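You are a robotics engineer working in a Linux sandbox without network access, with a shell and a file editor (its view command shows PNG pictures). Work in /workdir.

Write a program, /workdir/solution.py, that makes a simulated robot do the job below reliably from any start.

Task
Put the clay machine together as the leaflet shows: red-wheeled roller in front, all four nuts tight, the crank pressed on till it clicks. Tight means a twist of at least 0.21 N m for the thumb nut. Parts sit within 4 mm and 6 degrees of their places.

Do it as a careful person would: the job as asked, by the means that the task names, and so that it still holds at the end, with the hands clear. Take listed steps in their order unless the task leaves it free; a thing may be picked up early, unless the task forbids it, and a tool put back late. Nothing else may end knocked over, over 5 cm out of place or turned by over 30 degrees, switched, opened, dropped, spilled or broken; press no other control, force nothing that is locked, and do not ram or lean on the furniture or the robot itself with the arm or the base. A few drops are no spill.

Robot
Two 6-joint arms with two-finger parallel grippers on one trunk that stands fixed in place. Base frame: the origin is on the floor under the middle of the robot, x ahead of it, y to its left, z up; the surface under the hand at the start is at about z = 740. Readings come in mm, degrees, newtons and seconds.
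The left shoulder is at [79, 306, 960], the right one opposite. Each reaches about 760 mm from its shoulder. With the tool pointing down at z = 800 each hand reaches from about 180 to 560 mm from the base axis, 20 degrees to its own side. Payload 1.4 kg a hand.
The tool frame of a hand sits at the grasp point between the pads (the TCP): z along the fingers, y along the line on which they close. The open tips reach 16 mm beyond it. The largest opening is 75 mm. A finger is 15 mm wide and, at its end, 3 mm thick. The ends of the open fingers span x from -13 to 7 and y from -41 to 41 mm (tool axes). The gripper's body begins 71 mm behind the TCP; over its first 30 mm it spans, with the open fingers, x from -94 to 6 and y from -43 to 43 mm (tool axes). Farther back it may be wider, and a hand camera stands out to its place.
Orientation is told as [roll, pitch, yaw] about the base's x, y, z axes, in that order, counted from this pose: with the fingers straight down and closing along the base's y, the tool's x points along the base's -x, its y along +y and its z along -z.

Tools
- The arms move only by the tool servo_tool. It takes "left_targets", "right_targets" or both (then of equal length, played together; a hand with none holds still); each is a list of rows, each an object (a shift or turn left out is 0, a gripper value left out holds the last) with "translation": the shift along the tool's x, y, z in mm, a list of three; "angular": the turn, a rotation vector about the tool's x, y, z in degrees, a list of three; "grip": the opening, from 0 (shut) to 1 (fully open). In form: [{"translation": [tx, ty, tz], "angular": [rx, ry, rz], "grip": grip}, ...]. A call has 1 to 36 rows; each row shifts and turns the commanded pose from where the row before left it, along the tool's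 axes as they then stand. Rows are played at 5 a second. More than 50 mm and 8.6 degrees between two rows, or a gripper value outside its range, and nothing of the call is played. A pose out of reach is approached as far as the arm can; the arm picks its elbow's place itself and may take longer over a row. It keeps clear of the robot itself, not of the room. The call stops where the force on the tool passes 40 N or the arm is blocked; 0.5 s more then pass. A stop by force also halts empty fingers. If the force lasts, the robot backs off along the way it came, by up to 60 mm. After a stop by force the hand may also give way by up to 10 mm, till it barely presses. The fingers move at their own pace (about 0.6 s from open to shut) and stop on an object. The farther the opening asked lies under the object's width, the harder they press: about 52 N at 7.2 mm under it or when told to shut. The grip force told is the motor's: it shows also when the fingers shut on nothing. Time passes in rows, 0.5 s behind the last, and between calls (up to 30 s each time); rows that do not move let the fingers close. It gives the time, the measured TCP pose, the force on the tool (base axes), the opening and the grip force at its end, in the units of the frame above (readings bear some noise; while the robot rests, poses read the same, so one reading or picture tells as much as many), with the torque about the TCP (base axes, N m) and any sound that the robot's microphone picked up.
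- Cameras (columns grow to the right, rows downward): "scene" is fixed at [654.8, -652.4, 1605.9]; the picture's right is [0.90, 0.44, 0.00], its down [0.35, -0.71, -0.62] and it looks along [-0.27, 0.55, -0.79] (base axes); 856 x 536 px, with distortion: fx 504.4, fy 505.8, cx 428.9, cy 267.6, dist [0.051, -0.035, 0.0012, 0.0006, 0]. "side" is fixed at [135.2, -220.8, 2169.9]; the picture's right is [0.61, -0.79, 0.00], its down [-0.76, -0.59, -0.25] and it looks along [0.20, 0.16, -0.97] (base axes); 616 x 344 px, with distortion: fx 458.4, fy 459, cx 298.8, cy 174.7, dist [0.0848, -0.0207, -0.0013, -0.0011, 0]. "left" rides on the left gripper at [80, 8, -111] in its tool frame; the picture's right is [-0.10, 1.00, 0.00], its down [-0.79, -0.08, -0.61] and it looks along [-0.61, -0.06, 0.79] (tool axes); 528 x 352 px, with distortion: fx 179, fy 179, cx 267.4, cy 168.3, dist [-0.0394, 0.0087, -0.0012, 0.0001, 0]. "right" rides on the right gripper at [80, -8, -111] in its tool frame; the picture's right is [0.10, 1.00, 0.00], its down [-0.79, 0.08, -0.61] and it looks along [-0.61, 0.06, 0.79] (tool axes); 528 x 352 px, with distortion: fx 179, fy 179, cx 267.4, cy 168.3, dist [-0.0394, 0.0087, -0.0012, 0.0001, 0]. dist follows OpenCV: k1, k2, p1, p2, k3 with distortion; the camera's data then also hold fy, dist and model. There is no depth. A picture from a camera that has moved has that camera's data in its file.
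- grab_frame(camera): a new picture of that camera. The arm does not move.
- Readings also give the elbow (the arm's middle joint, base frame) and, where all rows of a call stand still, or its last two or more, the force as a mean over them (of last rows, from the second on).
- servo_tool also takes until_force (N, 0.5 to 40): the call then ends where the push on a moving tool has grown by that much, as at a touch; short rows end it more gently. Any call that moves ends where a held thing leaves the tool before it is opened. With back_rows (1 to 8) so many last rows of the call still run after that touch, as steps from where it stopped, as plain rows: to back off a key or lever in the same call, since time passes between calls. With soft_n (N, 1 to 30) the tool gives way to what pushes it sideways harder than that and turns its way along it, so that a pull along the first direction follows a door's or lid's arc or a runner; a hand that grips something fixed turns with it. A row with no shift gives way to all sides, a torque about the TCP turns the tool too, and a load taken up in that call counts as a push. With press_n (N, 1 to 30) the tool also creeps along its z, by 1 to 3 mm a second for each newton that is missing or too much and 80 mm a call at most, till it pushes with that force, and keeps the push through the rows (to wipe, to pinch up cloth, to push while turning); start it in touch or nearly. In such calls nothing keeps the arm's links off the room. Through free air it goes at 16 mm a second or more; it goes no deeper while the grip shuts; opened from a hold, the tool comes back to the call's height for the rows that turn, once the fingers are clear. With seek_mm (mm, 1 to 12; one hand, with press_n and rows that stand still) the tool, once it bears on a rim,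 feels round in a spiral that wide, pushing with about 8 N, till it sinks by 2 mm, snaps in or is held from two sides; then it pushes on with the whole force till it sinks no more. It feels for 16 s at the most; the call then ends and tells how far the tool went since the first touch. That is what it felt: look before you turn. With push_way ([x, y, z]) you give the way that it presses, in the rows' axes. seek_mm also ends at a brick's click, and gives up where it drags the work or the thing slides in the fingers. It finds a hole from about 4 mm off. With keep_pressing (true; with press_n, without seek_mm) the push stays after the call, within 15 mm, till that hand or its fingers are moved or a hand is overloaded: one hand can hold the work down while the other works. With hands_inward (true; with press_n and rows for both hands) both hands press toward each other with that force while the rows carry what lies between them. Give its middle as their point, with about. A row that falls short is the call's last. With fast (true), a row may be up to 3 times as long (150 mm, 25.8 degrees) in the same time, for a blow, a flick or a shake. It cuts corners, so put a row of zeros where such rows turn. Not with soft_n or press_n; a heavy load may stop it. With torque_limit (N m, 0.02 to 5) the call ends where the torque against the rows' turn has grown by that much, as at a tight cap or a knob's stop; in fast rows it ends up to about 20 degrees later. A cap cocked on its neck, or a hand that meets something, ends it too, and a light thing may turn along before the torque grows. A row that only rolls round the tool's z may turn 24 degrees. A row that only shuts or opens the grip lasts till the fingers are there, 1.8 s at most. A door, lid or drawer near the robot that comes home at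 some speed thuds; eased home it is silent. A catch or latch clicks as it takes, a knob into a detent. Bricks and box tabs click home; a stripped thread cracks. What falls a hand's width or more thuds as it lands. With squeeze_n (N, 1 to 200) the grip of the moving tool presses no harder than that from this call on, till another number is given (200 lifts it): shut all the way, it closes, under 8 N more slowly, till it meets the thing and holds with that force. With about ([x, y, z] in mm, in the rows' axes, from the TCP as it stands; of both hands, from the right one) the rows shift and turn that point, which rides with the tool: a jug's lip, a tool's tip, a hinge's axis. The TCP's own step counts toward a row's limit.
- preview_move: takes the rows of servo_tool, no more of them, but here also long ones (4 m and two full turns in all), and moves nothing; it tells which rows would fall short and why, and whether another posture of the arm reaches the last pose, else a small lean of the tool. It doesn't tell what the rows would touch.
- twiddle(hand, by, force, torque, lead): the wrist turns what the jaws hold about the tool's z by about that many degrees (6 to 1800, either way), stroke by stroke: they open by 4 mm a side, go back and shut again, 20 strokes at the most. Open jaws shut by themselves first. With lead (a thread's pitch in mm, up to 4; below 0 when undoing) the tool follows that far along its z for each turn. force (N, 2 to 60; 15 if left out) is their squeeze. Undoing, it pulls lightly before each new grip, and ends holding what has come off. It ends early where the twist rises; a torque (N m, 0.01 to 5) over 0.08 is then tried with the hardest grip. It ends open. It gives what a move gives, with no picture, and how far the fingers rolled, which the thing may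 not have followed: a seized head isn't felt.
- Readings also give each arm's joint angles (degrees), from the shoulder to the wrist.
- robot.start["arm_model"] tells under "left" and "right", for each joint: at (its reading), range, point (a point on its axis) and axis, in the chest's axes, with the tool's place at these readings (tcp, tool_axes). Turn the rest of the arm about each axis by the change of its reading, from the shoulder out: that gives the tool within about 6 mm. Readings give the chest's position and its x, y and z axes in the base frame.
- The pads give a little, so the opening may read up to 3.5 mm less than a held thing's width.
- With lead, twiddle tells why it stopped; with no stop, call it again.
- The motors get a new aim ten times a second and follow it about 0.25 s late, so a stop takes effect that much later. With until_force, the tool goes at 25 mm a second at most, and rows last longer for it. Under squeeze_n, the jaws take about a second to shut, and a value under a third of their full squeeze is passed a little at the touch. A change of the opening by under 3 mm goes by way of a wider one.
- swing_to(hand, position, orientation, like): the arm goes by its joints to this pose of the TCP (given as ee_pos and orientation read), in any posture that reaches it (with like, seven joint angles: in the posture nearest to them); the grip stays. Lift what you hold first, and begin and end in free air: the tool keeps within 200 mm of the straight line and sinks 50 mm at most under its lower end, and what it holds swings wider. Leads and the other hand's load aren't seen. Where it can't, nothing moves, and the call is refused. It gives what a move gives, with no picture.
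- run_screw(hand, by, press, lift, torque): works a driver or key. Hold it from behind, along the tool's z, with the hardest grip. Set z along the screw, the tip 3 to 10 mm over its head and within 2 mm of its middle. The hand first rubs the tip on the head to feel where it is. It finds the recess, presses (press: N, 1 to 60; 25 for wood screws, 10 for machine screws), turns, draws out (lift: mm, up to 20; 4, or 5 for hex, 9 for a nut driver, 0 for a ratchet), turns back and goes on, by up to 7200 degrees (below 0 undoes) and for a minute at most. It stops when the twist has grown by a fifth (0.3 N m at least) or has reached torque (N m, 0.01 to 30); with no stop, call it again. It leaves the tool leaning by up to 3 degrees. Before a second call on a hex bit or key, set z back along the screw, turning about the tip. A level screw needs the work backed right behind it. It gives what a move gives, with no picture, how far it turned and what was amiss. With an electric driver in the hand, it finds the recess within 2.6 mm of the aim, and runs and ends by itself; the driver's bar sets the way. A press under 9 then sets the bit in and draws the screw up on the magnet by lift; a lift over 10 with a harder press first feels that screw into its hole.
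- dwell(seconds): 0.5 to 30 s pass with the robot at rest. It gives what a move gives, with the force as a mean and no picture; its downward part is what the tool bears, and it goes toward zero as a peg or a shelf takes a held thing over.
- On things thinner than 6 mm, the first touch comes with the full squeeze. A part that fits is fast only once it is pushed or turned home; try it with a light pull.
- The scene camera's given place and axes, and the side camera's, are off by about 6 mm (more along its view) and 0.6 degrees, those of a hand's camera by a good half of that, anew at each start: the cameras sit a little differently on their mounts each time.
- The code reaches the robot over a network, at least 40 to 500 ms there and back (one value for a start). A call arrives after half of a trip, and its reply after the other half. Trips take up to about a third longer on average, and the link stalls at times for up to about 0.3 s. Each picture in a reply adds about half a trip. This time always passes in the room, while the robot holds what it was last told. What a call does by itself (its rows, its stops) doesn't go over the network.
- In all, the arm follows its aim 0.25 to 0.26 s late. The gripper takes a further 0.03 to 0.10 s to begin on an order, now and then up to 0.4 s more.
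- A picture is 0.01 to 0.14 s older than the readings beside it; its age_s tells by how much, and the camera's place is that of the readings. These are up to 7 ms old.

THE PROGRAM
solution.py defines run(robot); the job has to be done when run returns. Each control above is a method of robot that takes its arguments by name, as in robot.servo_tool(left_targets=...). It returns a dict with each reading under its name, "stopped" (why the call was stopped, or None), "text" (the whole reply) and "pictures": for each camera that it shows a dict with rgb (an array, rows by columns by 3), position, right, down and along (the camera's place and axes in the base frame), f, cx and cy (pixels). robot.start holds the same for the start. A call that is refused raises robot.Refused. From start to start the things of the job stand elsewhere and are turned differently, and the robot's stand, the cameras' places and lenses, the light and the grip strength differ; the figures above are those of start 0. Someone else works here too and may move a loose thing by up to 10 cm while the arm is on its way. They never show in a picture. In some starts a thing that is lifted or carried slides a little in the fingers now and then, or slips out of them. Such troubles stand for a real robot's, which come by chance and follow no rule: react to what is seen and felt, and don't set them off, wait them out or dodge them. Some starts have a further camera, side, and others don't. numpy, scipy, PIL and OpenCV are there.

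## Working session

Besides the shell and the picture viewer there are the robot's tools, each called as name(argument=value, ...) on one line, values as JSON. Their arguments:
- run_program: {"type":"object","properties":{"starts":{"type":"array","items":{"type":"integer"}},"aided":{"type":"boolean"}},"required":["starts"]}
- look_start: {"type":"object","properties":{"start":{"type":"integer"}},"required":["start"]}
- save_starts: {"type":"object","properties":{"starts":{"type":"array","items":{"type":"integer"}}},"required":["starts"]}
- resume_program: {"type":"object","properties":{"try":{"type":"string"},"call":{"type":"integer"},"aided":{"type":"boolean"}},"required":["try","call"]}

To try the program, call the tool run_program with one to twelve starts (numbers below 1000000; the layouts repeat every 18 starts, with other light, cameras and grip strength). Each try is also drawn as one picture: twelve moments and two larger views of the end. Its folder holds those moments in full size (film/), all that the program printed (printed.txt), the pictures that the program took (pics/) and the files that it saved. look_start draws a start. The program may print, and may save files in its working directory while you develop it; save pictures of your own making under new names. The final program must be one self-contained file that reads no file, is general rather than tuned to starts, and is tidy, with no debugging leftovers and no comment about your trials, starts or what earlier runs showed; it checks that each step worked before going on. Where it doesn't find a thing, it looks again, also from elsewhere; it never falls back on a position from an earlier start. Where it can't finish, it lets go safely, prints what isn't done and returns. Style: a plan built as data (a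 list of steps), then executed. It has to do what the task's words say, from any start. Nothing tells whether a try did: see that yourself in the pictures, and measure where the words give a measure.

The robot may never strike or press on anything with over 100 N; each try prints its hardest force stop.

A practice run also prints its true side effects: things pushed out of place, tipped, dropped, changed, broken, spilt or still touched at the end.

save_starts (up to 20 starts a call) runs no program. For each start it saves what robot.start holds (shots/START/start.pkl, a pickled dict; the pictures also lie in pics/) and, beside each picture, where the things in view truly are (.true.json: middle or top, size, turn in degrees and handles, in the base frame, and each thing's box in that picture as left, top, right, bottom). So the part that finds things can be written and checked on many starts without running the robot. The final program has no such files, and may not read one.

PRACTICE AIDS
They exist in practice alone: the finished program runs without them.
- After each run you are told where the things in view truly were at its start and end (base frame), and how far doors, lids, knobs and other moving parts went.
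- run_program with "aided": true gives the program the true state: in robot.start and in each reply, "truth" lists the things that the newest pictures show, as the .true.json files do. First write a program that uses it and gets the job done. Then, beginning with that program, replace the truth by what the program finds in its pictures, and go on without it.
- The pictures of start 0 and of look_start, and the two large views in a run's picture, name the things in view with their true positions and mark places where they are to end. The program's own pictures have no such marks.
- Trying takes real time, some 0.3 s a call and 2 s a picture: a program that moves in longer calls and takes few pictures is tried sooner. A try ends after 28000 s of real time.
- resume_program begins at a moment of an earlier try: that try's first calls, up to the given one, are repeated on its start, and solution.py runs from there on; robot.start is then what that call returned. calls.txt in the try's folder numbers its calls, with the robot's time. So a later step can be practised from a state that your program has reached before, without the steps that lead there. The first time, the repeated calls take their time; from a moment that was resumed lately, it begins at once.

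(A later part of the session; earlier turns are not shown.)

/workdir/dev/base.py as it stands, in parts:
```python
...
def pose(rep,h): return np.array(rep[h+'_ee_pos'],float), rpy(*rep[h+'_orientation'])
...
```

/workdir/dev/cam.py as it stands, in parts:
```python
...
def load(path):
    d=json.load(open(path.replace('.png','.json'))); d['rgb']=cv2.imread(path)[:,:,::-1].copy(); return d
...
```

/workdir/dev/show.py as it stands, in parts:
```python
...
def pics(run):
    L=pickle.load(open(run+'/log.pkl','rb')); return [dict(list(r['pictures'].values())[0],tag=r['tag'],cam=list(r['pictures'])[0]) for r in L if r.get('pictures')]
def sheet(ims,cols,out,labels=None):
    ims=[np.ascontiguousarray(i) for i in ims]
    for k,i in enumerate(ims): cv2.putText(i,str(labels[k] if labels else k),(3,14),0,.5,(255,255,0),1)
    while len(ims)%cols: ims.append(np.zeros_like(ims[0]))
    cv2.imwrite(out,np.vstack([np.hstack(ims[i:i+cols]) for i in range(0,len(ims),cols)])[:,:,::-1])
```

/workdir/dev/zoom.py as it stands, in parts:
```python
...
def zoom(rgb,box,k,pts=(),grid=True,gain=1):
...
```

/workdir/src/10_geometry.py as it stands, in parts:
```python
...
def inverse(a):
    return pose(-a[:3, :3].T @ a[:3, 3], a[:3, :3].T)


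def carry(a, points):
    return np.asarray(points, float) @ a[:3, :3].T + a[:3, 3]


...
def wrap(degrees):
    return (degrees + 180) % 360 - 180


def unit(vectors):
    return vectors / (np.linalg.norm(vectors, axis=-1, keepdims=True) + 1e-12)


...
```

View /workdir/v/leaf.png

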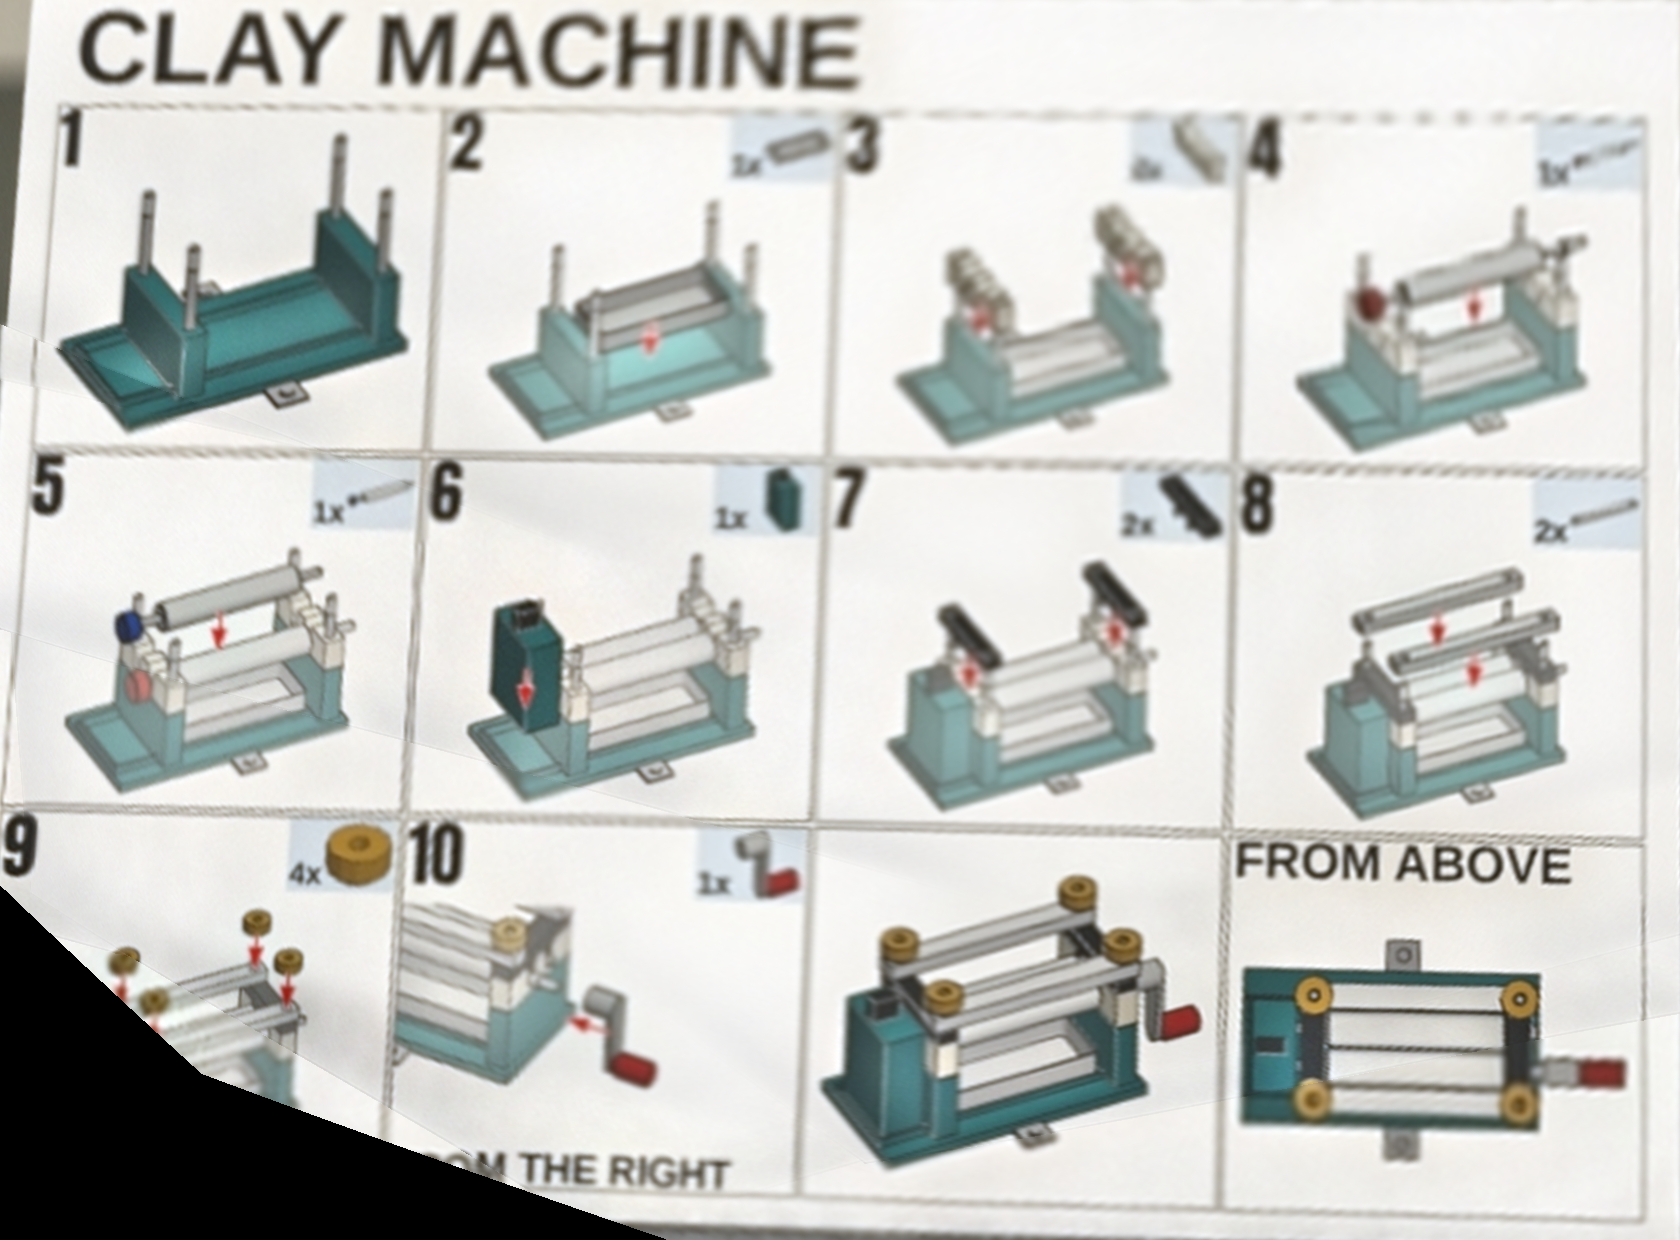

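View /workdir/start0/pics/000_scene.png

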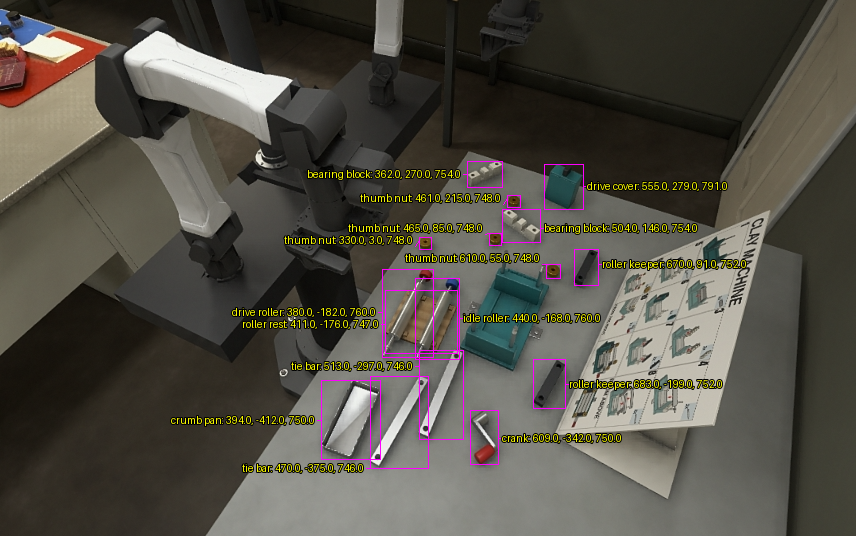

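```bash
cd /workdir && cat dev/f6.py dev/f7.py dev/f8.py dev/e4.py dev/e5.py dev/show.py dev/zoom.py; python -c "
import pickle
s=pickle.load(open('shots/16/start.pkl','rb'));print(s.keys());print(s['arm_model']);print(s['text'])"; cat shots/16/pics/000_scene.true.json | head -c 2500
```

```text
exec(open('/workdir/dev/env.py').read())
import base
exec(open('dev/f5.py').read().split('for run in')[0].split('import least_squares')[1])
def chain(A,q):
    R=A.C.copy(); t=A.c.copy(); ax=[];P=[]
    for a,p,d in zip(A.ax,A.pt,np.radians(q-A.at)):
        ax.append(R@a);P.append(R@p+t); Q=cv2.Rodrigues(a*d)[0]; t=t+R@(p-Q@p); R=R@Q
        yield ax[-1],P[-1],R
st=pickle.load(open('shots/16/start.pkl','rb'))
for run in('runs/007_start16','runs/007_start34'):
  L=pickle.load(open(run+'/log.pkl','rb')); fits=pickle.load(open(run+'/fits.pkl','rb'))
  for h in('right','left'):
    A=base.Arm(st,h); D=[]
    for i,hh,T,C,sc,n in fits:
        if hh!=h or sc<.5: continue
        r=L[i-1]; q,_=A.ik(*base.pose(r,h),base.joints(r,h),margin=0); qc,_=A.ik(*r['cmd'][h],q,margin=0)
        cam=View(L[i]['pictures'][h]).camera; M=inverse(pose(*A.fk(q)))@cam
        D.append((q,qc-q,grav(A,q),M,T,C,L[i]['tag']))
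    for name,sg in(('offs',dict()),('off+play',dict(play=1)),('off+play+scale',dict(play=1,scale=1)),('off+play+grav',dict(play=1,grav=1)),('+geom',dict(play=1,grav=1,geom=1)),('+scale',dict(play=1,grav=1,geom=1,scale=1))):
        sig=np.r_[[30,30,3,.01,.01,5],[4]*6,[.5*sg.get('grav',1e-4)]*6,[.5*sg.get('play',1e-4)]*6,[.03*sg.get('scale',1e-4)]*6,[2.5]*3,[.4]*3,[3*sg.get('geom',1e-4)]*18,[.5*sg.get('geom',1e-4)]*18]
        x=np.zeros(len(sig)); w=np.ones(len(D))
        for it in range(6):
            F=flat_pose(509,-30,740,-3)@nudge(np.r_[x[:3],np.radians(x[3:6])]); JJ=[];rr=[]
            for q,e,g,M,T,C,_ in D:
                s=np.clip(e/[.4,1.2,1.2,1,.8,.9],-1,1); qt=q+x[6:12]+x[12:18]*g+x[18:24]*s+x[24:30]*(q-A.at)
                cam=pose(*A.fk(qt))@M@nudge(np.r_[x[30:33],np.radians(x[33:36])]); W=cam@T; o=W[:3,3]
                tw=lambda a,p:np.r_[np.cross(a,o-p)*np.pi/180,a]
                ch=list(chain(A,qt)); Jq=np.array([tw(a,p) for a,p,R in ch]).T
                Jg=np.array([np.r_[R[:,k],0,0,0] for a,p,R in ch for k in range(3)]+[tw(R[:,k],p) for a,p,R in ch for k in range(3)]).T
                J=np.c_[-np.eye(6),Jq,Jq*g,Jq*s,Jq*(q-A.at),np.r_[cam[:3,:3],np.zeros((3,3))],np.array([tw(cam[:3,k],cam[:3,3]) for k in range(3)]).T,Jg]
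                r=np.r_[o-F[:3,3],np.degrees(rotvec(W[:3,:3]@F[:3,:3].T))]+Jg@x[36:]
                JJ.append(J);rr.append(r)
            rr=np.array(rr); sc=np.array([1,1,1,4,4,4.]); w=1/(1+((rr*sc)**2).sum(1)/36) if it>1 else w
            Jw=np.vstack([j*sc[:,None]*np.sqrt(k) for j,k in zip(JJ,w)]); rw=(rr*sc*np.sqrt(w)[:,None]).ravel()
            x-=np.linalg.solve(Jw.T@Jw+np.diag(1/sig**2),Jw.T@rw+x/sig**2)
        print(run[-2:],h,'%-15s'%name,'med',1.48*np.median(abs(rr),0),'max',abs(rr).max(0)[:3])
        if name in('off+play+grav','off+play+scale'): print('    F',x[:6],'off',x[6:12],'grav',x[12:18],'play',x[18:24],'scale%',100*x[24:30],'cam',x[30:36])
exec(open('/workdir/dev/env.py').read()); exec(open('dev/shapes0.py').read())
FP.update(pr=91,pt=8,wt=8.7,ww=48.5,wh=60,st=129,rx=28.5,rw=4,rh=11,cx=34.5,cy=122,ch=12)
S=frame_shape(FP)
def table_search(v,shape,c,reach,yaws,keep=3):
    back=inverse(v.camera); step=2.2*carry(back,[c])[0,2]/v.focal[0]
    a=np.arange(-np.ceil(reach/step),np.ceil(reach/step)+1)*step; grid=np.stack(np.meshgrid(a,a,[0]),-1).reshape(-1,3); out=[]
    for yaw in yaws:
        T=back@flat_pose(*c,yaw); P,D=v.visible_edges(shape,T)
        if len(P)<12: continue
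        k=thin_out(len(P),120); seen=carry(T,P[k])
        sc=v.edge_score(v.project(seen+(grid@back[:3,:3].T)[:,None]),v.normals(seen,D[k]@T[:3,:3].T),2.0)
        out.append((sc.max(),flat_pose(*(c+grid[sc.argmax()]),yaw)))
    return [t for s,t in sorted(out,key=lambda a:-a[0])[:keep]]
R={}
for s in range(18):
    st=pickle.load(open(f'shots/{s}/start.pkl','rb')); row=[]
    for cam in('scene','side'):
        v=View(st['pictures'][cam]); c=v.rgb.astype(float); m=((c[...,1]-c[...,0])>0.22*c[...,1]+3)&(c[...,2]>.7*c[...,1])&(c[...,2]<1.25*c[...,1])
        n,lab,stt,cen=cv2.connectedComponentsWithStats(cv2.morphologyEx(m.astype(np.uint8),cv2.MORPH_CLOSE,np.ones((3,3)))); best=None
        for k in 1+np.argsort(-stt[1:,4])[:2]:
            d=v.rays(cen[k])[0]@v.camera[:3,:3].T; p=v.camera[:3,3]+d*(765-v.camera[2,3])/d[2]; p[2]=740
            if np.hypot(*p[:2])>800: continue
            for g in table_search(v,S,p,45,np.arange(-25,70,5),2):
                f=fit_shape(v,S,inverse(v.camera)@g,spread([20,20,1],[.3,.3,10]))
                if best is None or f.score>best.score: best=f
        if best: W=v.camera@best.place; row.append((round(best.score,2),W[0,3].round(),W[1,3].round(),round(yaw_of(W),1)))
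    print(s,np.array(row).tolist()); R[s]=[float(x) for x in max(row)[1:]]
json.dump(R,open('dev/frames.json','w'))
exec(open('/workdir/dev/env.py').read()); exec(open('dev/shapes0.py').read())
P=pics('runs/006_start16'); ims=[]
def rol(x,y,yaw,e): return flat_pose(x,y,760,yaw)@pose((0,(e-104)/2,0))
jobs={'block':(block_shape,BP,[(i,flat_pose(508,368,740,54)) for i in(14,15,16)]+[(i,flat_pose(421,257,740,-21)) for i in(17,18,19)],'w floor slot mouth knee h m sx hole'),
'keeper':(keeper_shape,KP,[(20,flat_pose(622,191,751,70))],'w h m t tw hole'),
'bar':(bar_shape,TP,[(8,flat_pose(412,-242,740,16)),(9,flat_pose(412,-242,740,16)),(11,flat_pose(500,-272,740,-9))],'w h sy hole'),
'nut':(nut_shape,NP,[(i,flat_pose(387,187,740,0)) for i in(21,22,23)],'h hole'),
'drive':(roller_shape,DP,[(i,rol(296,-41,-13,108)) for i in(3,4)],'b r w0 w1 wr e c0 c1 cr'),
'idle':(roller_shape,IP,[(i,rol(357,-44,-13,87)) for i in(4,)],'b r w0 w1 wr e'),
'pan':(pan_shape,PP,[(i,flat_pose(295,-232,740,5)) for i in(6,7)],'a h'),
'cover':(cover_shape,CP,[(i,flat_pose(393,382,740,53-90)) for i in(24,25,26)],'b h ka kb ky'),
'crank':(crank_shape,RP,[(i,flat_pose(578,-194,750.5,-8)@pose((-25,29,0))) for i in(10,11)],'hl a1 a0 arm gr aw tip hole')}
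for name in sys.argv[1:]:
    build,p,obs,free=jobs[name]; S=build(p); V=[];T=[]
    for i,W in obs:
        v=crude_mask(View(P[i])); best=None
        for dz in(-12,0,12):
          for flip in((0,180) if name=='cover' else (0,)):
            g=inverse(v.camera)@pose((0,0,dz))@W@flat_pose(0,0,0,flip)
            for st in sweep(v,S,g,14,9,keep=2):
                f=fit_shape(v,S,g,spread(25,6),start=st,widths=(4,3,2,1,.7))
                if best is None or f.score>best.score: best=f
        V.append(v);T.append(best.place)
    print(name,end=' '); p,T=bundle(build,p,free.split(),V,T,spread(20,5)); S=build(p)
    ims+=[overlay(v,[(S,t)],size=(230,130) if name in('bar','drive','idle','pan') else (138,78),k=2.1 if name in('bar','drive','idle','pan') else 3.5,gain=1.4) for v,t in zip(V,T)]
sheet([cv2.resize(i,(483,273)) for i in ims],4,'v/a.png')
def run(robot):
    d=Dev(robot)
    T={t['name']+str(i):np.array(t['centre']) for i,t in enumerate(robot.start['truth'])}
    print(T)
    g=lambda n,k=0:[v for a,v in T.items() if a.startswith(n)][k]
    F=(g('idle')-g('drive roller')); 
    try:
        C=np.array([508,-5,780.])
        h='right'
        look(d,h,C,260,0,0,tag='frame')
        look(d,h,C,230,0,-25,tag='frame')
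        look(d,h,C,240,45,-10,tag='frame')
        look(d,h,C,240,90,0,tag='frame')
        look(d,h,C,230,90,-20,tag='frame')
        look(d,h,C+[0,-60,0],210,60,-30,tag='frame')
        look(d,h,C,260,-45,0,tag='frame')
        look(d,h,g('drive roller')+[0,-80,0],170,0,0,tag='roller')
        look(d,h,g('drive roller')+[0,60,0],180,0,0,tag='roller')
        look(d,h,g('drive roller')+[0,-100,0],160,70,-30,tag='roller')
        look(d,h,g('crumb'),170,0,0,tag='pan')
        look(d,h,g('crumb'),170,70,-20,tag='pan')
        look(d,h,g('tie'),170,0,0,tag='bar')
        look(d,h,g('tie'),150,0,-30,tag='bar')
        look(d,h,g('crank'),150,0,0,tag='crank')
        look(d,h,g('crank'),140,0,-35,tag='crank')
        look(d,h,g('crank'),150,-70,-25,tag='crank')
        look(d,h,g('crank'),150,70,-25,tag='crank')
        jmove(d,h,[300,-400,1000],rpy(0,0,0),'back')
        h='left'
        jmove(d,h,[400,150,1000],rpy(0,0,0),'pre')
        look(d,h,C,260,0,0,tag='frame')
        look(d,h,C,240,-45,-10,tag='frame')
        look(d,h,C,240,-90,0,tag='frame')
        look(d,h,C+[0,60,0],220,-80,-30,tag='frame')
        for n,k in(('bearing',0),('bearing',1),('roller keeper',0),('roller keeper',1),('thumb',0),('drive cover',0)):
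            c=g(n,k); D=230 if 'cover' in n else 160
            jmove(d,h,[c[0],c[1],920],rpy(0,0,0),'pre')
            look(d,h,c,D,0,0,tag=n); look(d,h,c,D,-50,-25,tag=n); look(d,h,c,D,50,-25,tag=n)
            jmove(d,h,[c[0],c[1],920],rpy(0,0,0),'pre')
    finally: d.save()
def run(robot):
    d=Dev(robot); rng=np.random.default_rng(1)
    d.arm={k:Arm(robot.start,k) for k in('left','right')}
    C=np.array([508,-5,770.])
    try:
        for h,s in(('right',-1),('left',1)):
            jmove(d,h,[380,330*s,900],rpy(0,-25,0),'pre')
            for g in(1,.66,.33,0):
                d.rec('grip',robot.servo_tool(**{h+'_targets':[{'grip':g},{},{},{}]})); d.grab(h,'finger')
            jmove(d,h,[380,250*s,980],rpy(0,-10,0),'pre',grip=1)
            L=[]
            while len(L)<24:
                yaw=rng.uniform(-60,110)*-s; R=Rot.from_euler('z',yaw,degrees=True).as_matrix()@rpy(rng.uniform(-25,25),rng.uniform(-40,10),0)
                off=rng.uniform(8,30); side=rng.uniform(-.4,.4)
                cam=C-rng.uniform(220,330)*(R@np.array([-np.sin(np.radians(off)),side,np.cos(np.radians(off))])); p=cam-R@np.array([80,0,-111])
                if p[2]<915 or cam[2]<925 or p[0]>580 or cam[0]>600: continue
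                q,e=d.arm[h].ik(p,R,joints(d.last,h),margin=6)
                if e<1 and q[2]>20: L.append((q[5],p,R))
            L.sort(key=lambda a:a[0])
            for i,(_,p,R) in enumerate(L):
                jmove(d,h,p,R,'cal'); d.grab(h,'cal')
                if i in(6,16):
                    q,_=d.arm[h].ik(p,R,joints(d.last,h))
                    for sg in(1,-1):
                        jmove(d,h,*d.arm[h].fk(q+sg*np.array([4,4,-4,4,5,6])),'away'); jmove(d,h,p,R,'cal'); d.grab(h,'rep')
            jmove(d,h,[300,400*s,1000],rpy(0,0,0),'back')
    finally: d.save()
import pickle,numpy as np,cv2,sys
def pics(run):
    L=pickle.load(open(run+'/log.pkl','rb')); return [dict(list(r['pictures'].values())[0],tag=r['tag'],cam=list(r['pictures'])[0]) for r in L if r.get('pictures')]
def sheet(ims,cols,out,labels=None):
    ims=[np.ascontiguousarray(i) for i in ims]
    for k,i in enumerate(ims): cv2.putText(i,str(labels[k] if labels else k),(3,14),0,.5,(255,255,0),1)
    while len(ims)%cols: ims.append(np.zeros_like(ims[0]))
    cv2.imwrite(out,np.vstack([np.hstack(ims[i:i+cols]) for i in range(0,len(ims),cols)])[:,:,::-1])
import cv2,numpy as np
def zoom(rgb,box,k,pts=(),grid=True,gain=1):
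    x0,y0,x1,y1=box; im=cv2.resize(rgb[y0:y1,x0:x1],None,fx=k,fy=k,interpolation=cv2.INTER_CUBIC)
    im=np.clip(im.astype(float)*gain,0,255).astype(np.uint8)
    f=lambda u:(int(round(((u[0]-x0+.5)*k-.5)*16)),int(round(((u[1]-y0+.5)*k-.5)*16)))
    for P,c in pts:
        for u in P:
            if abs(u[0])<3000 and abs(u[1])<3000: cv2.circle(im,f(u),18,c,-1,cv2.LINE_AA,4)
    if grid:
        for x in range((x0//20+1)*20,x1,20): cv2.putText(im,str(x),(int((x-x0+.5)*k)-12,20),0,.4,(255,255,0),1); cv2.line(im,(int((x-x0+.5)*k),0),(int((x-x0+.5)*k),8),(255,255,0))
        for y in range((y0//20+1)*20,y1,20): cv2.putText(im,str(y),(10,int((y-y0+.5)*k)+4),0,.4,(255,255,0),1); cv2.line(im,(0,int((y-y0+.5)*k)),(8,int((y-y0+.5)*k)),(255,255,0))
    return im
dict_keys(['stopped', 'text', 'time_s', 'left_ee_pos', 'left_orientation', 'left_contact_force', 'left_ft_torque', 'left_width', 'left_grip_force', 'left_joint angles', 'left_elbow', 'right_ee_pos', 'right_orientation', 'right_contact_force', 'right_ft_torque', 'right_width', 'right_grip_force', 'right_joint angles', 'right_elbow', 'chest position', 'chest axes', 'pictures', 'arm_model'])
{'left': {'at': [-28.23, 5.99, 0.0, 91.35, 82.96, 90.2, -27.37], 'range': [[-148.0, 173.0], [-88.0, 118.0], [0.0, 0.0], [2.0, 175.0], [-88.0, 88.0], [2.0, 178.0], [-118.0, 118.0]], 'point': [[60.0, 300.0, -40.9], [77.6, 309.4, 0.0], [77.6, 309.4, 0.0], [101.9, 322.5, 262.6], [322.7, 441.0, 290.8], [357.2, 459.6, 216.6], [322.2, 440.9, 181.5]], 'axis': [[0.0, 0.0, -1.0], [-0.473, 0.881, 0.0], [0.0, 0.0, 0.0], [-0.473, 0.881, 0.0], [-0.473, 0.881, 0.0], [0.881, 0.473, -0.0053], [0.0063, -0.0006, 1.0]], 'slides': [False, False, False, False, False, False, False], 'tcp': [277.3, 440.3, 50.7], 'tool_axes': [[-0.9999, -0.015, 0.0063], [-0.015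, 0.9999, 0.0007], [-0.0063, 0.0006, -1.0]]}, 'right': {'at': [22.99, 2.68, 0.0, 94.73, 82.61, 89.17, 22.51], 'range': [[-148.0, 173.0], [-88.0, 118.0], [0.0, 0.0], [2.0, 175.0], [-88.0, 88.0], [2.0, 178.0], [-118.0, 118.0]], 'point': [[60.0, -300.0, -40.9], [78.4, -292.2, 0.0], [78.4, -292.2, 0.0], [89.8, -287.3, 263.7], [320.5, -189.4, 291.6], [356.9, -174.0, 217.6], [320.3, -189.0, 182.3]], 'axis': [[0.0, 0.0, 1.0], [-0.3906, 0.9206, 0.0], [0.0, 0.0, 0.0], [-0.3906, 0.9206, 0.0], [-0.3906, 0.9206, 0.0], [-0.9206, -0.3906, 0.0003], [-0.0059, 0.0132, -0.9999]], 'slides': [False, False, False, False, False, False, False], 'tcp': [275.5, -187.6, 51.6], 'tool_axes': [[-1.0, -0.0084, 0.0058], [-0.0083, 0.9999, 0.0132], [-0.0059, 0.0132, -0.9999]]}}
time_s: 0.0
left_ee_pos: [277.5, 440.3, 1010.7]
left_orientation: [0.0, 0.4, 0.8]
left_contact_force: [0.4, 0.0, 0.5]
left_ft_torque: [-0.01, -0.01, -0.01]
left_width: 74.8
left_grip_force: 0.0
left_joint angles: [-28.2, 6.0, 0.0, 91.4, 83.0, 90.2, -27.4]
left_elbow: [101.5, 323.1, 1224.3]
right_ee_pos: [275.5, -187.7, 1011.6]
right_orientation: [0.8, 0.3, 0.5]
right_contact_force: [-0.6, -0.1, 0.2]
right_ft_torque: [0.02, -0.06, 0.03]
right_width: 75.1
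right_grip_force: 0.0
right_joint angles: [23.0, 2.7, 0.0, 94.7, 82.6, 89.2, 22.5]
right_elbow: [90.4, -285.2, 1223.9]
chest position: [-0.1, 0.1, 960.0]
chest axes: [[1.0, -0.0002, 0.0], [0.0002, 1.0, 0.0], [0.0, 0.0, 1.0]]
{"time_s": 0.0, "things": [{"name": "crumb pan", "centre": [295.0, -232.0, 750.0], "size": [125.0, 55.0, 20.0], "yaw": -85.0, "tilt": 0, "foot_top_z": [740.0, 760.0], "box": [322, 365, 364, 439]}, {"name": "bearing block", "centre": [508.0, 368.0, 754.0], "size": [18.0, 94.0, 28.0], "yaw": 144.0, "tilt": 0, "foot_top_z": [740.0, 768.0], "box": [456, 188, 484, 215]}, {"name": "roller keeper", "centre": [622.0, 191.0, 752.0], "size": [18.0, 94.0, 23.0], "yaw": -20.0, "tilt": 0, "foot_top_z": [740.0, 763.0], "box": [514, 229, 534, 259]}, {"name": "tie bar", "centre": [412.0, -242.0, 746.0], "size": [172.0, 18.0, 12.0], "yaw": 106.0, "tilt": 0, "foot_top_z": [740.0, 752.0], "box": [400, 365, 437, 462]}, {"name": "bearing block", "centre": [421.0, 257.0, 754.0], "size": [18.0, 94.0, 28.0], "yaw": -111.0, "tilt": 0, "foot_top_z": [740.0, 768.0], "box": [413, 214, 454, 237]}, {"name": "roller keeper", "centre": [688.0, 333.0, 752.0], "size": [18.0, 94.0, 23.0], "yaw": -1.0, "tilt": 0, "foot_top_z": [740.0, 763.0], "box": [539, 197, 552, 222]}, {"name": "tie bar", "centre": [500.0, -272.0, 746.0], "size": [172.0, 18.0, 12.0], "yaw": 81.0, "tilt": 0, "foot_top_z": [740.0, 752.0], "box": [460, 380, 487, 484]}, {"name": "drive roller", "centre": [296.0, -41.0, 760.0], "size": [26.0, 26.0, 212.0], "yaw": -13.0, "tilt": 90, "foot_top_z": [746.0, 774.0], "box": [337, 272, 386, 354]}, {"name": "idle roller", "centre": [357.0, -44.0, 760.0], "size": [26.0, 26.0, 191.0], "yaw": -13.0, "tilt": 90, "foot_top_z": [746.0, 774.0], "box": [374, 277, 415, 353]}, {"name": "drive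 cover", "centre": [393.0, 382.0, 791.0], "size": [33.0, 66.0, 103.0], "yaw": 53.0, "tilt": 0, "foot_top_z": [740.0, 843.0], "box": [409, 163, 438, 209]}, {"name": "crank", "centre": [578.0, -194.0, 750.0], "size": [70.0, 21.0, 58.0], "yaw": -8.0, "tilt": 90, "foot_top_z": [739.0, 761.0], "box": [500, 366, 544, 407]}, {"name": "thumb nut", "centre": [387.0, 187.0, 748.0], "size": [28.0, 28.0, 16.0], "yaw": -62.0, "tilt": 0, "foot_top_z": [740.0, 756.0], "box": [411, 239, 423, 251]}, {"name": "thumb nut", "centre": [357.0, 115.0, 748.0], "size": [28.0, 28.0, 16.0], "yaw": 4.0, "tilt": 0, "foot_top_z": [740.0, 756.0], "box": [394, 259, 408, 271]}, {"name": "thumb nut", "centre": [504.0, 228.0, 748.0], "size": [28.0, 28.0, 16.0], "yaw": 23.0, "tilt": 0, "foot_top_z": [740.0, 756.0], "box": [463, 229, 476, 241]}, {"name": "thumb nut", "centre": [559.0, 152.0, 748.0], "size": [28.0, 28.0, 16.0], "yaw": -59.0, "t
```

```bash
cd /workdir && cat > dev/t.py <<'E'
exec(open('/workdir/dev/env.py').read())
P=pics('runs/007_start16'); F=[p for p in P if p['tag']=='finger']
sheet([zoom(p['rgb'],(150,120,390,260),3,gain=2.0) for p in F[:4]],2,'v/a.png')
P=pics('runs/006_start16'); print([(i,p['tag']) for i,p in enumerate(P)])
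sheet([P[i]['rgb'] for i in (3,4,5,10,11,12)],3,'v/b.png',labels=(3,4,5,10,11,12))
E
python dev/t.py
```

```text
[(0, 'frame'), (1, 'frame'), (2, 'frame'), (3, 'roller'), (4, 'roller'), (5, 'roller'), (6, 'pan'), (7, 'pan'), (8, 'bar'), (9, 'bar'), (10, 'crank'), (11, 'crank'), (12, 'crank'), (13, 'frame'), (14, 'bearing'), (15, 'bearing'), (16, 'bearing'), (17, 'bearing'), (18, 'bearing'), (19, 'bearing'), (20, 'roller keeper'), (21, 'thumb'), (22, 'thumb'), (23, 'thumb'), (24, 'drive cover'), (25, 'drive cover'), (26, 'drive cover')]
```

View /workdir/v/a.png

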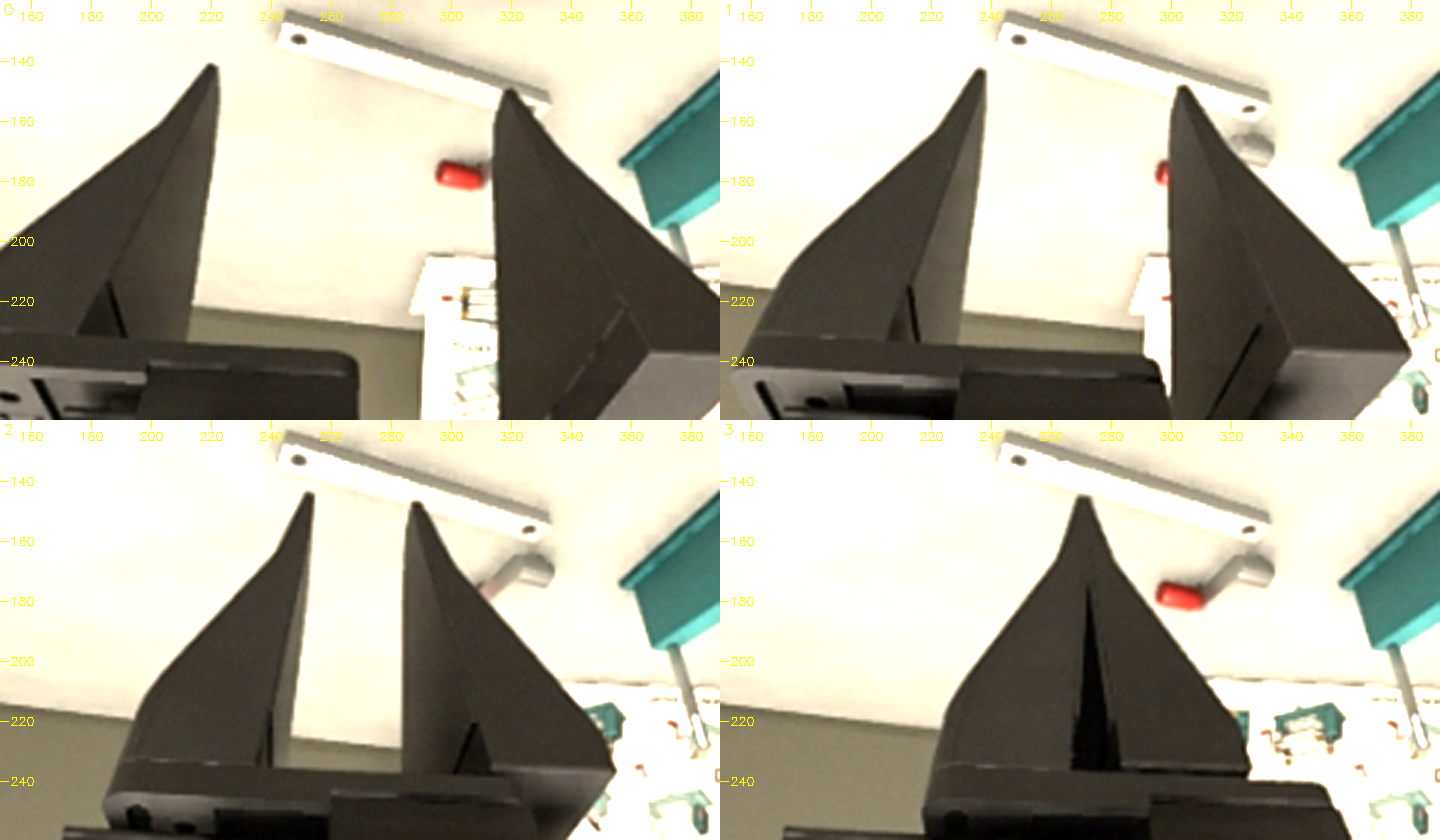

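View /workdir/v/b.png

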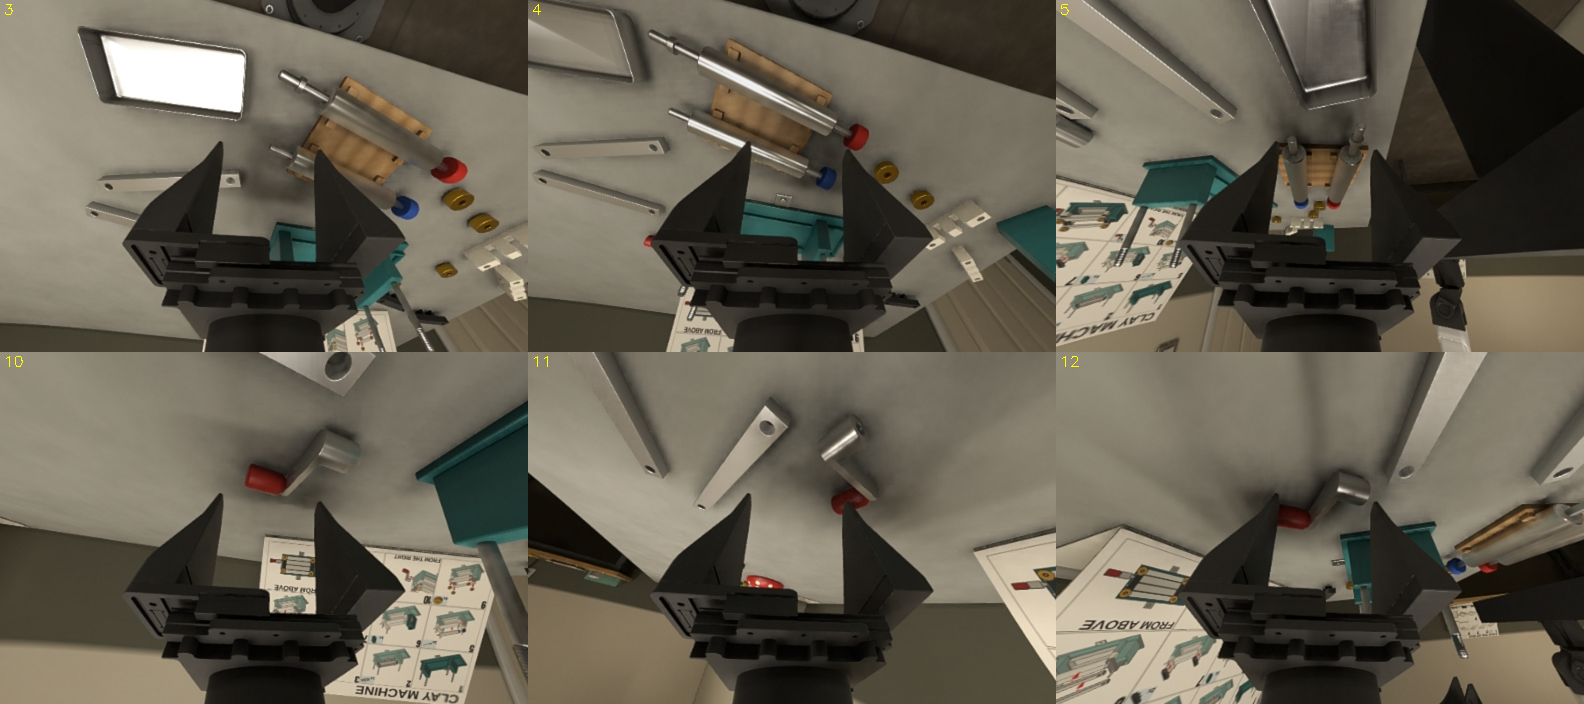

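```bash
cd /workdir && cat > src/20_linkage.py <<'E'
# ---------------------------------------------------------------- arm kinematics

JOINTS = [0, 1, 3, 4, 5, 6]


def angle_about(axis, a, b):
    """The turn about an axis, in degrees, that brings direction a to direction b."""
    return np.degrees(np.arctan2(np.cross(a, b) @ axis, (a * b).sum(-1) - (a @ axis) * (b @ axis)))


def moved(motions, vector, weight=1):
    """A point (weight 1) or a direction (weight 0) after each of the motions."""
    return motions[..., :3, :3] @ vector + weight * motions[..., :3, 3]


class Linkage:
    """The nominal geometry of one arm; angles and poses may come in stacks."""

    def __init__(self, start, side):
        model = start["arm_model"][side]
        chest = pose(start["chest position"], Rotation.from_matrix(np.transpose(start["chest axes"])).as_matrix())
        self.zero = np.array(model["at"])[JOINTS]
        self.limits = np.array(model["range"])[JOINTS]
        self.points = carry(chest, np.array(model["point"])[JOINTS])
        self.axes = unit(np.array(model["axis"])[JOINTS] @ chest[:3, :3].T)
        self.home = chest @ pose(model["tcp"], Rotation.from_matrix(np.transpose(model["tool_axes"])).as_matrix())
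        self.twists = np.zeros((6, 4, 4))
        for twist, axis, point in zip(self.twists, self.axes, self.points):
            twist[:3, :3], twist[:3, 3] = np.cross(np.eye(3), axis), np.cross(point, axis)

    def spin(self, joint, degrees):
        angle, twist = np.radians(degrees)[..., None, None], self.twists[joint]
        return np.eye(4) + np.sin(angle) * twist + (1 - np.cos(angle)) * (twist @ twist)

    def links(self, angles):
        """How each link has moved from where the model shows it."""
        motions = [self.spin(0, angles[..., 0] - self.zero[0])]
        for joint in range(1, 6):
            motions.append(motions[-1] @ self.spin(joint, angles[..., joint] - self.zero[joint]))
        return motions

    def forward(self, angles):
        return self.links(angles)[-1] @ self.home

    def jacobian(self, angles):
        """Shift (mm) and turn (radians) of the tool for one radian of each joint, in the base's axes."""
        motions = self.links(angles)
        tool = (motions[-1] @ self.home)[:3, 3]
        axes = np.array([moved(motion, axis, 0) for motion, axis in zip(motions, self.axes)])
        points = np.array([moved(motion, point) for motion, point in zip(motions, self.points)])
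        return np.c_[np.cross(axes, tool - points), axes].T

    def solve(self, tool):
        """Joint angles for tool poses. Beyond its reach the arm comes out stretched straight."""
        points, axes, normal = self.points, self.axes, self.axes[1]
        wrist = points[4] + axes[4] * ((points[5] - points[4]) @ axes[4])
        motion = tool @ inverse(self.home)
        base = angle_about(axes[0], wrist - points[0], moved(motion, wrist) - points[0])
        motion = self.spin(0, -base) @ motion
        last = moved(motion, axes[5], 0)
        lean = np.degrees(np.arcsin(np.clip(last @ normal, -1, 1)) - np.arcsin(axes[5] @ normal))
        lean = lean * np.sign(np.cross(axes[4], axes[5]) @ normal)
        pitch = angle_about(normal, moved(self.spin(4, lean), axes[5], 0), last)
        rest = self.spin(4, -lean) @ self.spin(3, -pitch) @ motion
        roll = angle_about(axes[5], axes[4], moved(rest, axes[4], 0))
        upper, fore = points[2] - points[1], points[3] - points[2]
        span = moved(motion, wrist) + moved(self.spin(3, pitch), points[3] - wrist, 0) - points[1]
        bend = ((span ** 2).sum(-1) - upper @ upper - fore @ fore) / (2 * np.sqrt((upper @ upper) * (fore @ fore)))
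        elbow = np.degrees(np.arccos(np.clip(bend, -1, 1))) - angle_about(normal, upper, fore)
        shoulder = angle_about(normal, upper + moved(self.spin(2, elbow), fore, 0), span)
        return wrap(self.zero + np.stack([base, shoulder, elbow, pitch - shoulder - elbow, lean, roll], -1))
E
cat > dev/t.py <<'E'
exec(open('/workdir/dev/env.py').read())
import base
st=pickle.load(open('shots/16/start.pkl','rb'))
for h in('left','right'):
    A=Linkage(st,h); rng=np.random.default_rng(0)
    q=rng.uniform([-60,-20,15,-80,10,-110],[60,60,140,80,170,110],(2000,6)); t=time.time(); T=A.forward(q); q2=A.solve(T); print(time.time()-t,np.percentile(abs(q2-q),[50,90,99],axis=0), np.percentile(np.abs(A.forward(q2)-T)[:,:3,3].max(1),[50,99]))
    print('straight at',A.zero[2]-angle_about(A.axes[1],A.points[2]-A.points[1],A.points[3]-A.points[2]))
    for run in('007_start16','007_start34'):
        L=pickle.load(open(f'runs/{run}/log.pkl','rb')); X=[];Y=[]
        for r in L:
            if h+'_ee_pos' not in r: continue
            p,R=base.pose(r,h); q=A.solve(pose(p,R)); qc=A.solve(pose(*r['cmd'][h])); J=A.jacobian(q)
            X.append(np.radians(qc-q)); Y.append(-J.T@np.r_[np.array(r[h+'_contact_force'])/1000,r[h+'_ft_torque']])
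        X=np.array(X);Y=np.array(Y)
        for j in range(6):
            c=np.polyfit(X[:,j],Y[:,j],1); print(h,j,c,np.std(Y[:,j]-np.polyval(c,X[:,j])).round(3),np.degrees(np.percentile(X[:,j],[2,10,90,98])))
E
python dev/t.py
```

```text
0.012797117233276367 [[  0.     0.01   0.01   0.01   0.     0.  ]
 [  0.01   0.02   0.04   0.03   0.01   0.01]
 [179.99   7.18   7.47  63.88  87.28 179.98]] [0.03 0.08]
straight at 13.771997472986413
left 0 [65.27 -0.05] 0.354 [-0.35 -0.1   0.32  0.41]
left 1 [-39.9   -0.17] 0.559 [-2.08 -1.62  1.25  1.45]
left 2 [129.37  -0.17] 0.838 [-1.48 -1.06  1.15  1.46]
left 3 [-82.41  -0.29] 1.104 [-1.57 -1.32  0.86  1.35]
left 4 [ 3.13 -0.03] 0.129 [-1.24 -0.96  0.79  0.94]
left 5 [10.63 -0.  ] 0.173 [-1.02 -0.09  0.96  1.14]
left 0 [19.61 -0.02] 0.375 [-0.37 -0.21  0.47  0.74]
left 1 [-36.38  -0.14] 0.596 [-1.88 -1.73  1.34  1.88]
left 2 [117.48   0.14] 1.019 [-2.21 -1.13  0.9   1.24]
left 3 [-80.95  -0.12] 1.107 [-1.53 -1.22  1.11  1.5 ]
left 4 [ 0.75 -0.03] 0.122 [-1.14 -0.89  0.8   1.04]
left 5 [ 9.36 -0.  ] 0.169 [-1.13 -0.08  1.    1.14]
0.013245582580566406 [[  0.     0.     0.01   0.     0.     0.  ]
 [  0.01   0.01   0.03   0.02   0.     0.01]
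 [180.02   7.13   7.36  64.06  87.19 180.01]] [0.02 0.05]
straight at 13.776459921955464
right 0 [20.48 -0.07] 0.327 [-0.51 -0.42  0.47  0.54]
right 1 [-38.83  -0.57] 0.417 [-1.87 -1.59  1.03  1.32]
right 2 [118.87  -0.37] 1.201 [-1.3  -0.98  1.03  1.74]
right 3 [-45.59   0.42] 1.423 [-1.34 -0.91  0.73  1.18]
right 4 [2.25 0.03] 0.138 [-1.43 -0.93  0.86  1.39]
right 5 [8.14 0.03] 0.176 [-1.05 -0.88  0.97  1.13]
right 0 [10.65 -0.09] 0.34 [-0.61 -0.54  0.45  0.64]
right 1 [-39.7   -0.64] 0.384 [-1.92 -1.65  1.11  1.42]
right 2 [134.72  -0.3 ] 0.888 [-1.53 -1.    0.97  1.64]
right 3 [-44.84   0.47] 1.367 [-1.28 -1.05  0.94  1.22]
right 4 [1.01 0.01] 0.128 [-1.36 -1.13  0.92  1.33]
right 5 [8.13 0.03] 0.176 [-1.34 -0.93  0.96  1.09]
```

```bash
cd /workdir && cat > dev/t.py <<'E'
exec(open('/workdir/dev/env.py').read())
import base
from scipy.optimize import least_squares
st=pickle.load(open('shots/16/start.pkl','rb'))
for h in('left','right'):
    A=Linkage(st,h)
    for run in('007_start16','007_start34'):
        L=pickle.load(open(f'runs/{run}/log.pkl','rb')); X=[];W=[];JJ=[]
        for r in L:
            if h+'_ee_pos' not in r: continue
            p,R=base.pose(r,h); q=A.solve(pose(p,R)); qc=A.solve(pose(*r['cmd'][h])); J=A.jacobian(q); J[:3]/=1000
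            if len(X) and abs(X[-1]-np.radians(qc-q)).max()<1e-3: continue
            X.append(np.radians(qc-q)); JJ.append(J); W.append(np.r_[r[h+'_contact_force'],r[h+'_ft_torque']])
        X=np.array(X);W=np.array(W);JJ=np.array(JJ)
        def res(x):
            out=[]
            for e,J,w in zip(X,JJ,W):
                D=np.diag([x[6]**2]*3+[x[7]**2]*3)
                out.append((-np.linalg.solve(J@J.T+D,J@(x[:6]*e))-w)*[1,1,1,10,10,10])
            return np.ravel(out)
        s=least_squares(res,[80,80,80,10,10,10,.05,.05],loss='soft_l1'); print(h,len(X),s.x,s.fun.reshape(-1,6).std(0),W.std(0))
E
python dev/t.py
```

```text
left 50 [ 82.95   4.31 121.51 -44.35   8.61  10.72   0.    21.74] [4.05 2.2  1.97 0.68 0.74 0.66] [7.41 4.03 2.34 0.07 0.07 0.07]
left 53 [ 61.52 -26.35 103.53 -31.26 -16.3  -22.92   0.    20.34] [5.02 2.65 1.36 0.73 0.79 0.55] [7.04 3.89 2.25 0.07 0.08 0.05]
right 53 [ 74.26  66.28 334.33 -58.49 103.18 401.45   0.29  -7.99] [3.08 2.1  2.25 0.83 1.01 0.37] [6.52 4.18 2.2  0.08 0.11 0.08]
right 54 [ 26.42  55.85 320.71 -12.95  86.65 425.05   0.24   8.53] [2.73 1.69 1.52 0.75 0.84 0.33] [6.35 3.98 2.23 0.08 0.09 0.09]
```

```bash
cd /workdir && cat >> dev/t.py <<'E'
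        for nm,sl in(('F',slice(0,3)),('M',slice(3,6))):
          for mode in('lin','sign'):
            B=np.vstack([-np.linalg.solve(J[sl]@J[sl].T,J[sl])*(e if mode=='lin' else np.clip(np.degrees(e)/[.4,1.3,1.1,1,.9,1],-1,1)) for e,J in zip(X,JJ)]); y=W[:,sl].ravel(); k=np.linalg.lstsq(B,y,rcond=None)[0]; print('   ',nm,mode,k,(y-B@k).reshape(-1,3).std(0))
E
python dev/t.py
```

```text
left 50 [ 82.95   4.31 121.51 -44.35   8.61  10.72   0.    21.74] [4.05 2.2  1.97 0.68 0.74 0.66] [7.41 4.03 2.34 0.07 0.07 0.07]
    F lin [ 66.94  28.47 292.35  45.08  -7.16  62.06] [2.94 1.77 1.5 ]
    F sign [ 0.52  0.4   6.1   0.39 -0.11  0.4 ] [2.47 1.63 1.09]
    M lin [-0.46  0.13  2.31 14.73  4.85  9.52] [0.03 0.03 0.03]
    M sign [-0.    0.02  0.06  0.33  0.08  0.17] [0.02 0.02 0.03]
left 53 [ 61.52 -26.35 103.53 -31.26 -16.3  -22.92   0.    20.34] [5.02 2.65 1.36 0.73 0.79 0.55] [7.04 3.89 2.25 0.07 0.08 0.05]
    F lin [ 19.74  20.72 230.62   9.3  -24.1   66.66] [3.58 1.9  1.62]
    F sign [ 0.17  0.24  5.3  -0.22 -0.38  1.69] [3.62 1.88 1.55]
    M lin [ 3.28  2.07  6.33 17.41  5.23  8.89] [0.03 0.03 0.02]
    M sign [0.03 0.07 0.17 0.39 0.09 0.16] [0.03 0.03 0.02]
right 53 [ 74.26  66.28 334.33 -58.49 103.18 401.45   0.29  -7.99] [3.08 2.1  2.25 0.83 1.01 0.37] [6.52 4.18 2.2  0.08 0.11 0.08]
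    F lin [-18.23  21.99 176.68 -46.11   4.15 271.92] [2.94 2.04 2.35]
    F sign [-0.19  0.71  4.11 -0.45  0.08  5.52] [2.75 2.16 2.1 ]
    M lin [-4.68  3.61  6.96 19.2   5.29  8.33] [0.03 0.02 0.03]
    M sign [-0.04  0.28  0.42  0.46  0.1   0.15] [0.05 0.05 0.03]
right 54 [ 26.42  55.85 320.71 -12.95  86.65 425.05   0.24   8.53] [2.73 1.69 1.52 0.75 0.84 0.33] [6.35 3.98 2.23 0.08 0.09 0.09]
    F lin [-11.17  20.53 205.06 -15.17  19.58 303.04] [2.55 1.71 1.66]
    F sign [-0.07  0.61  4.95 -0.09  0.3   5.18] [2.16 1.72 1.58]
    M lin [-0.15  2.89  5.69 16.66  5.88  9.41] [0.03 0.02 0.03]
    M sign [-0.01  0.24  0.34  0.39  0.11  0.17] [0.04 0.04 0.03]
```

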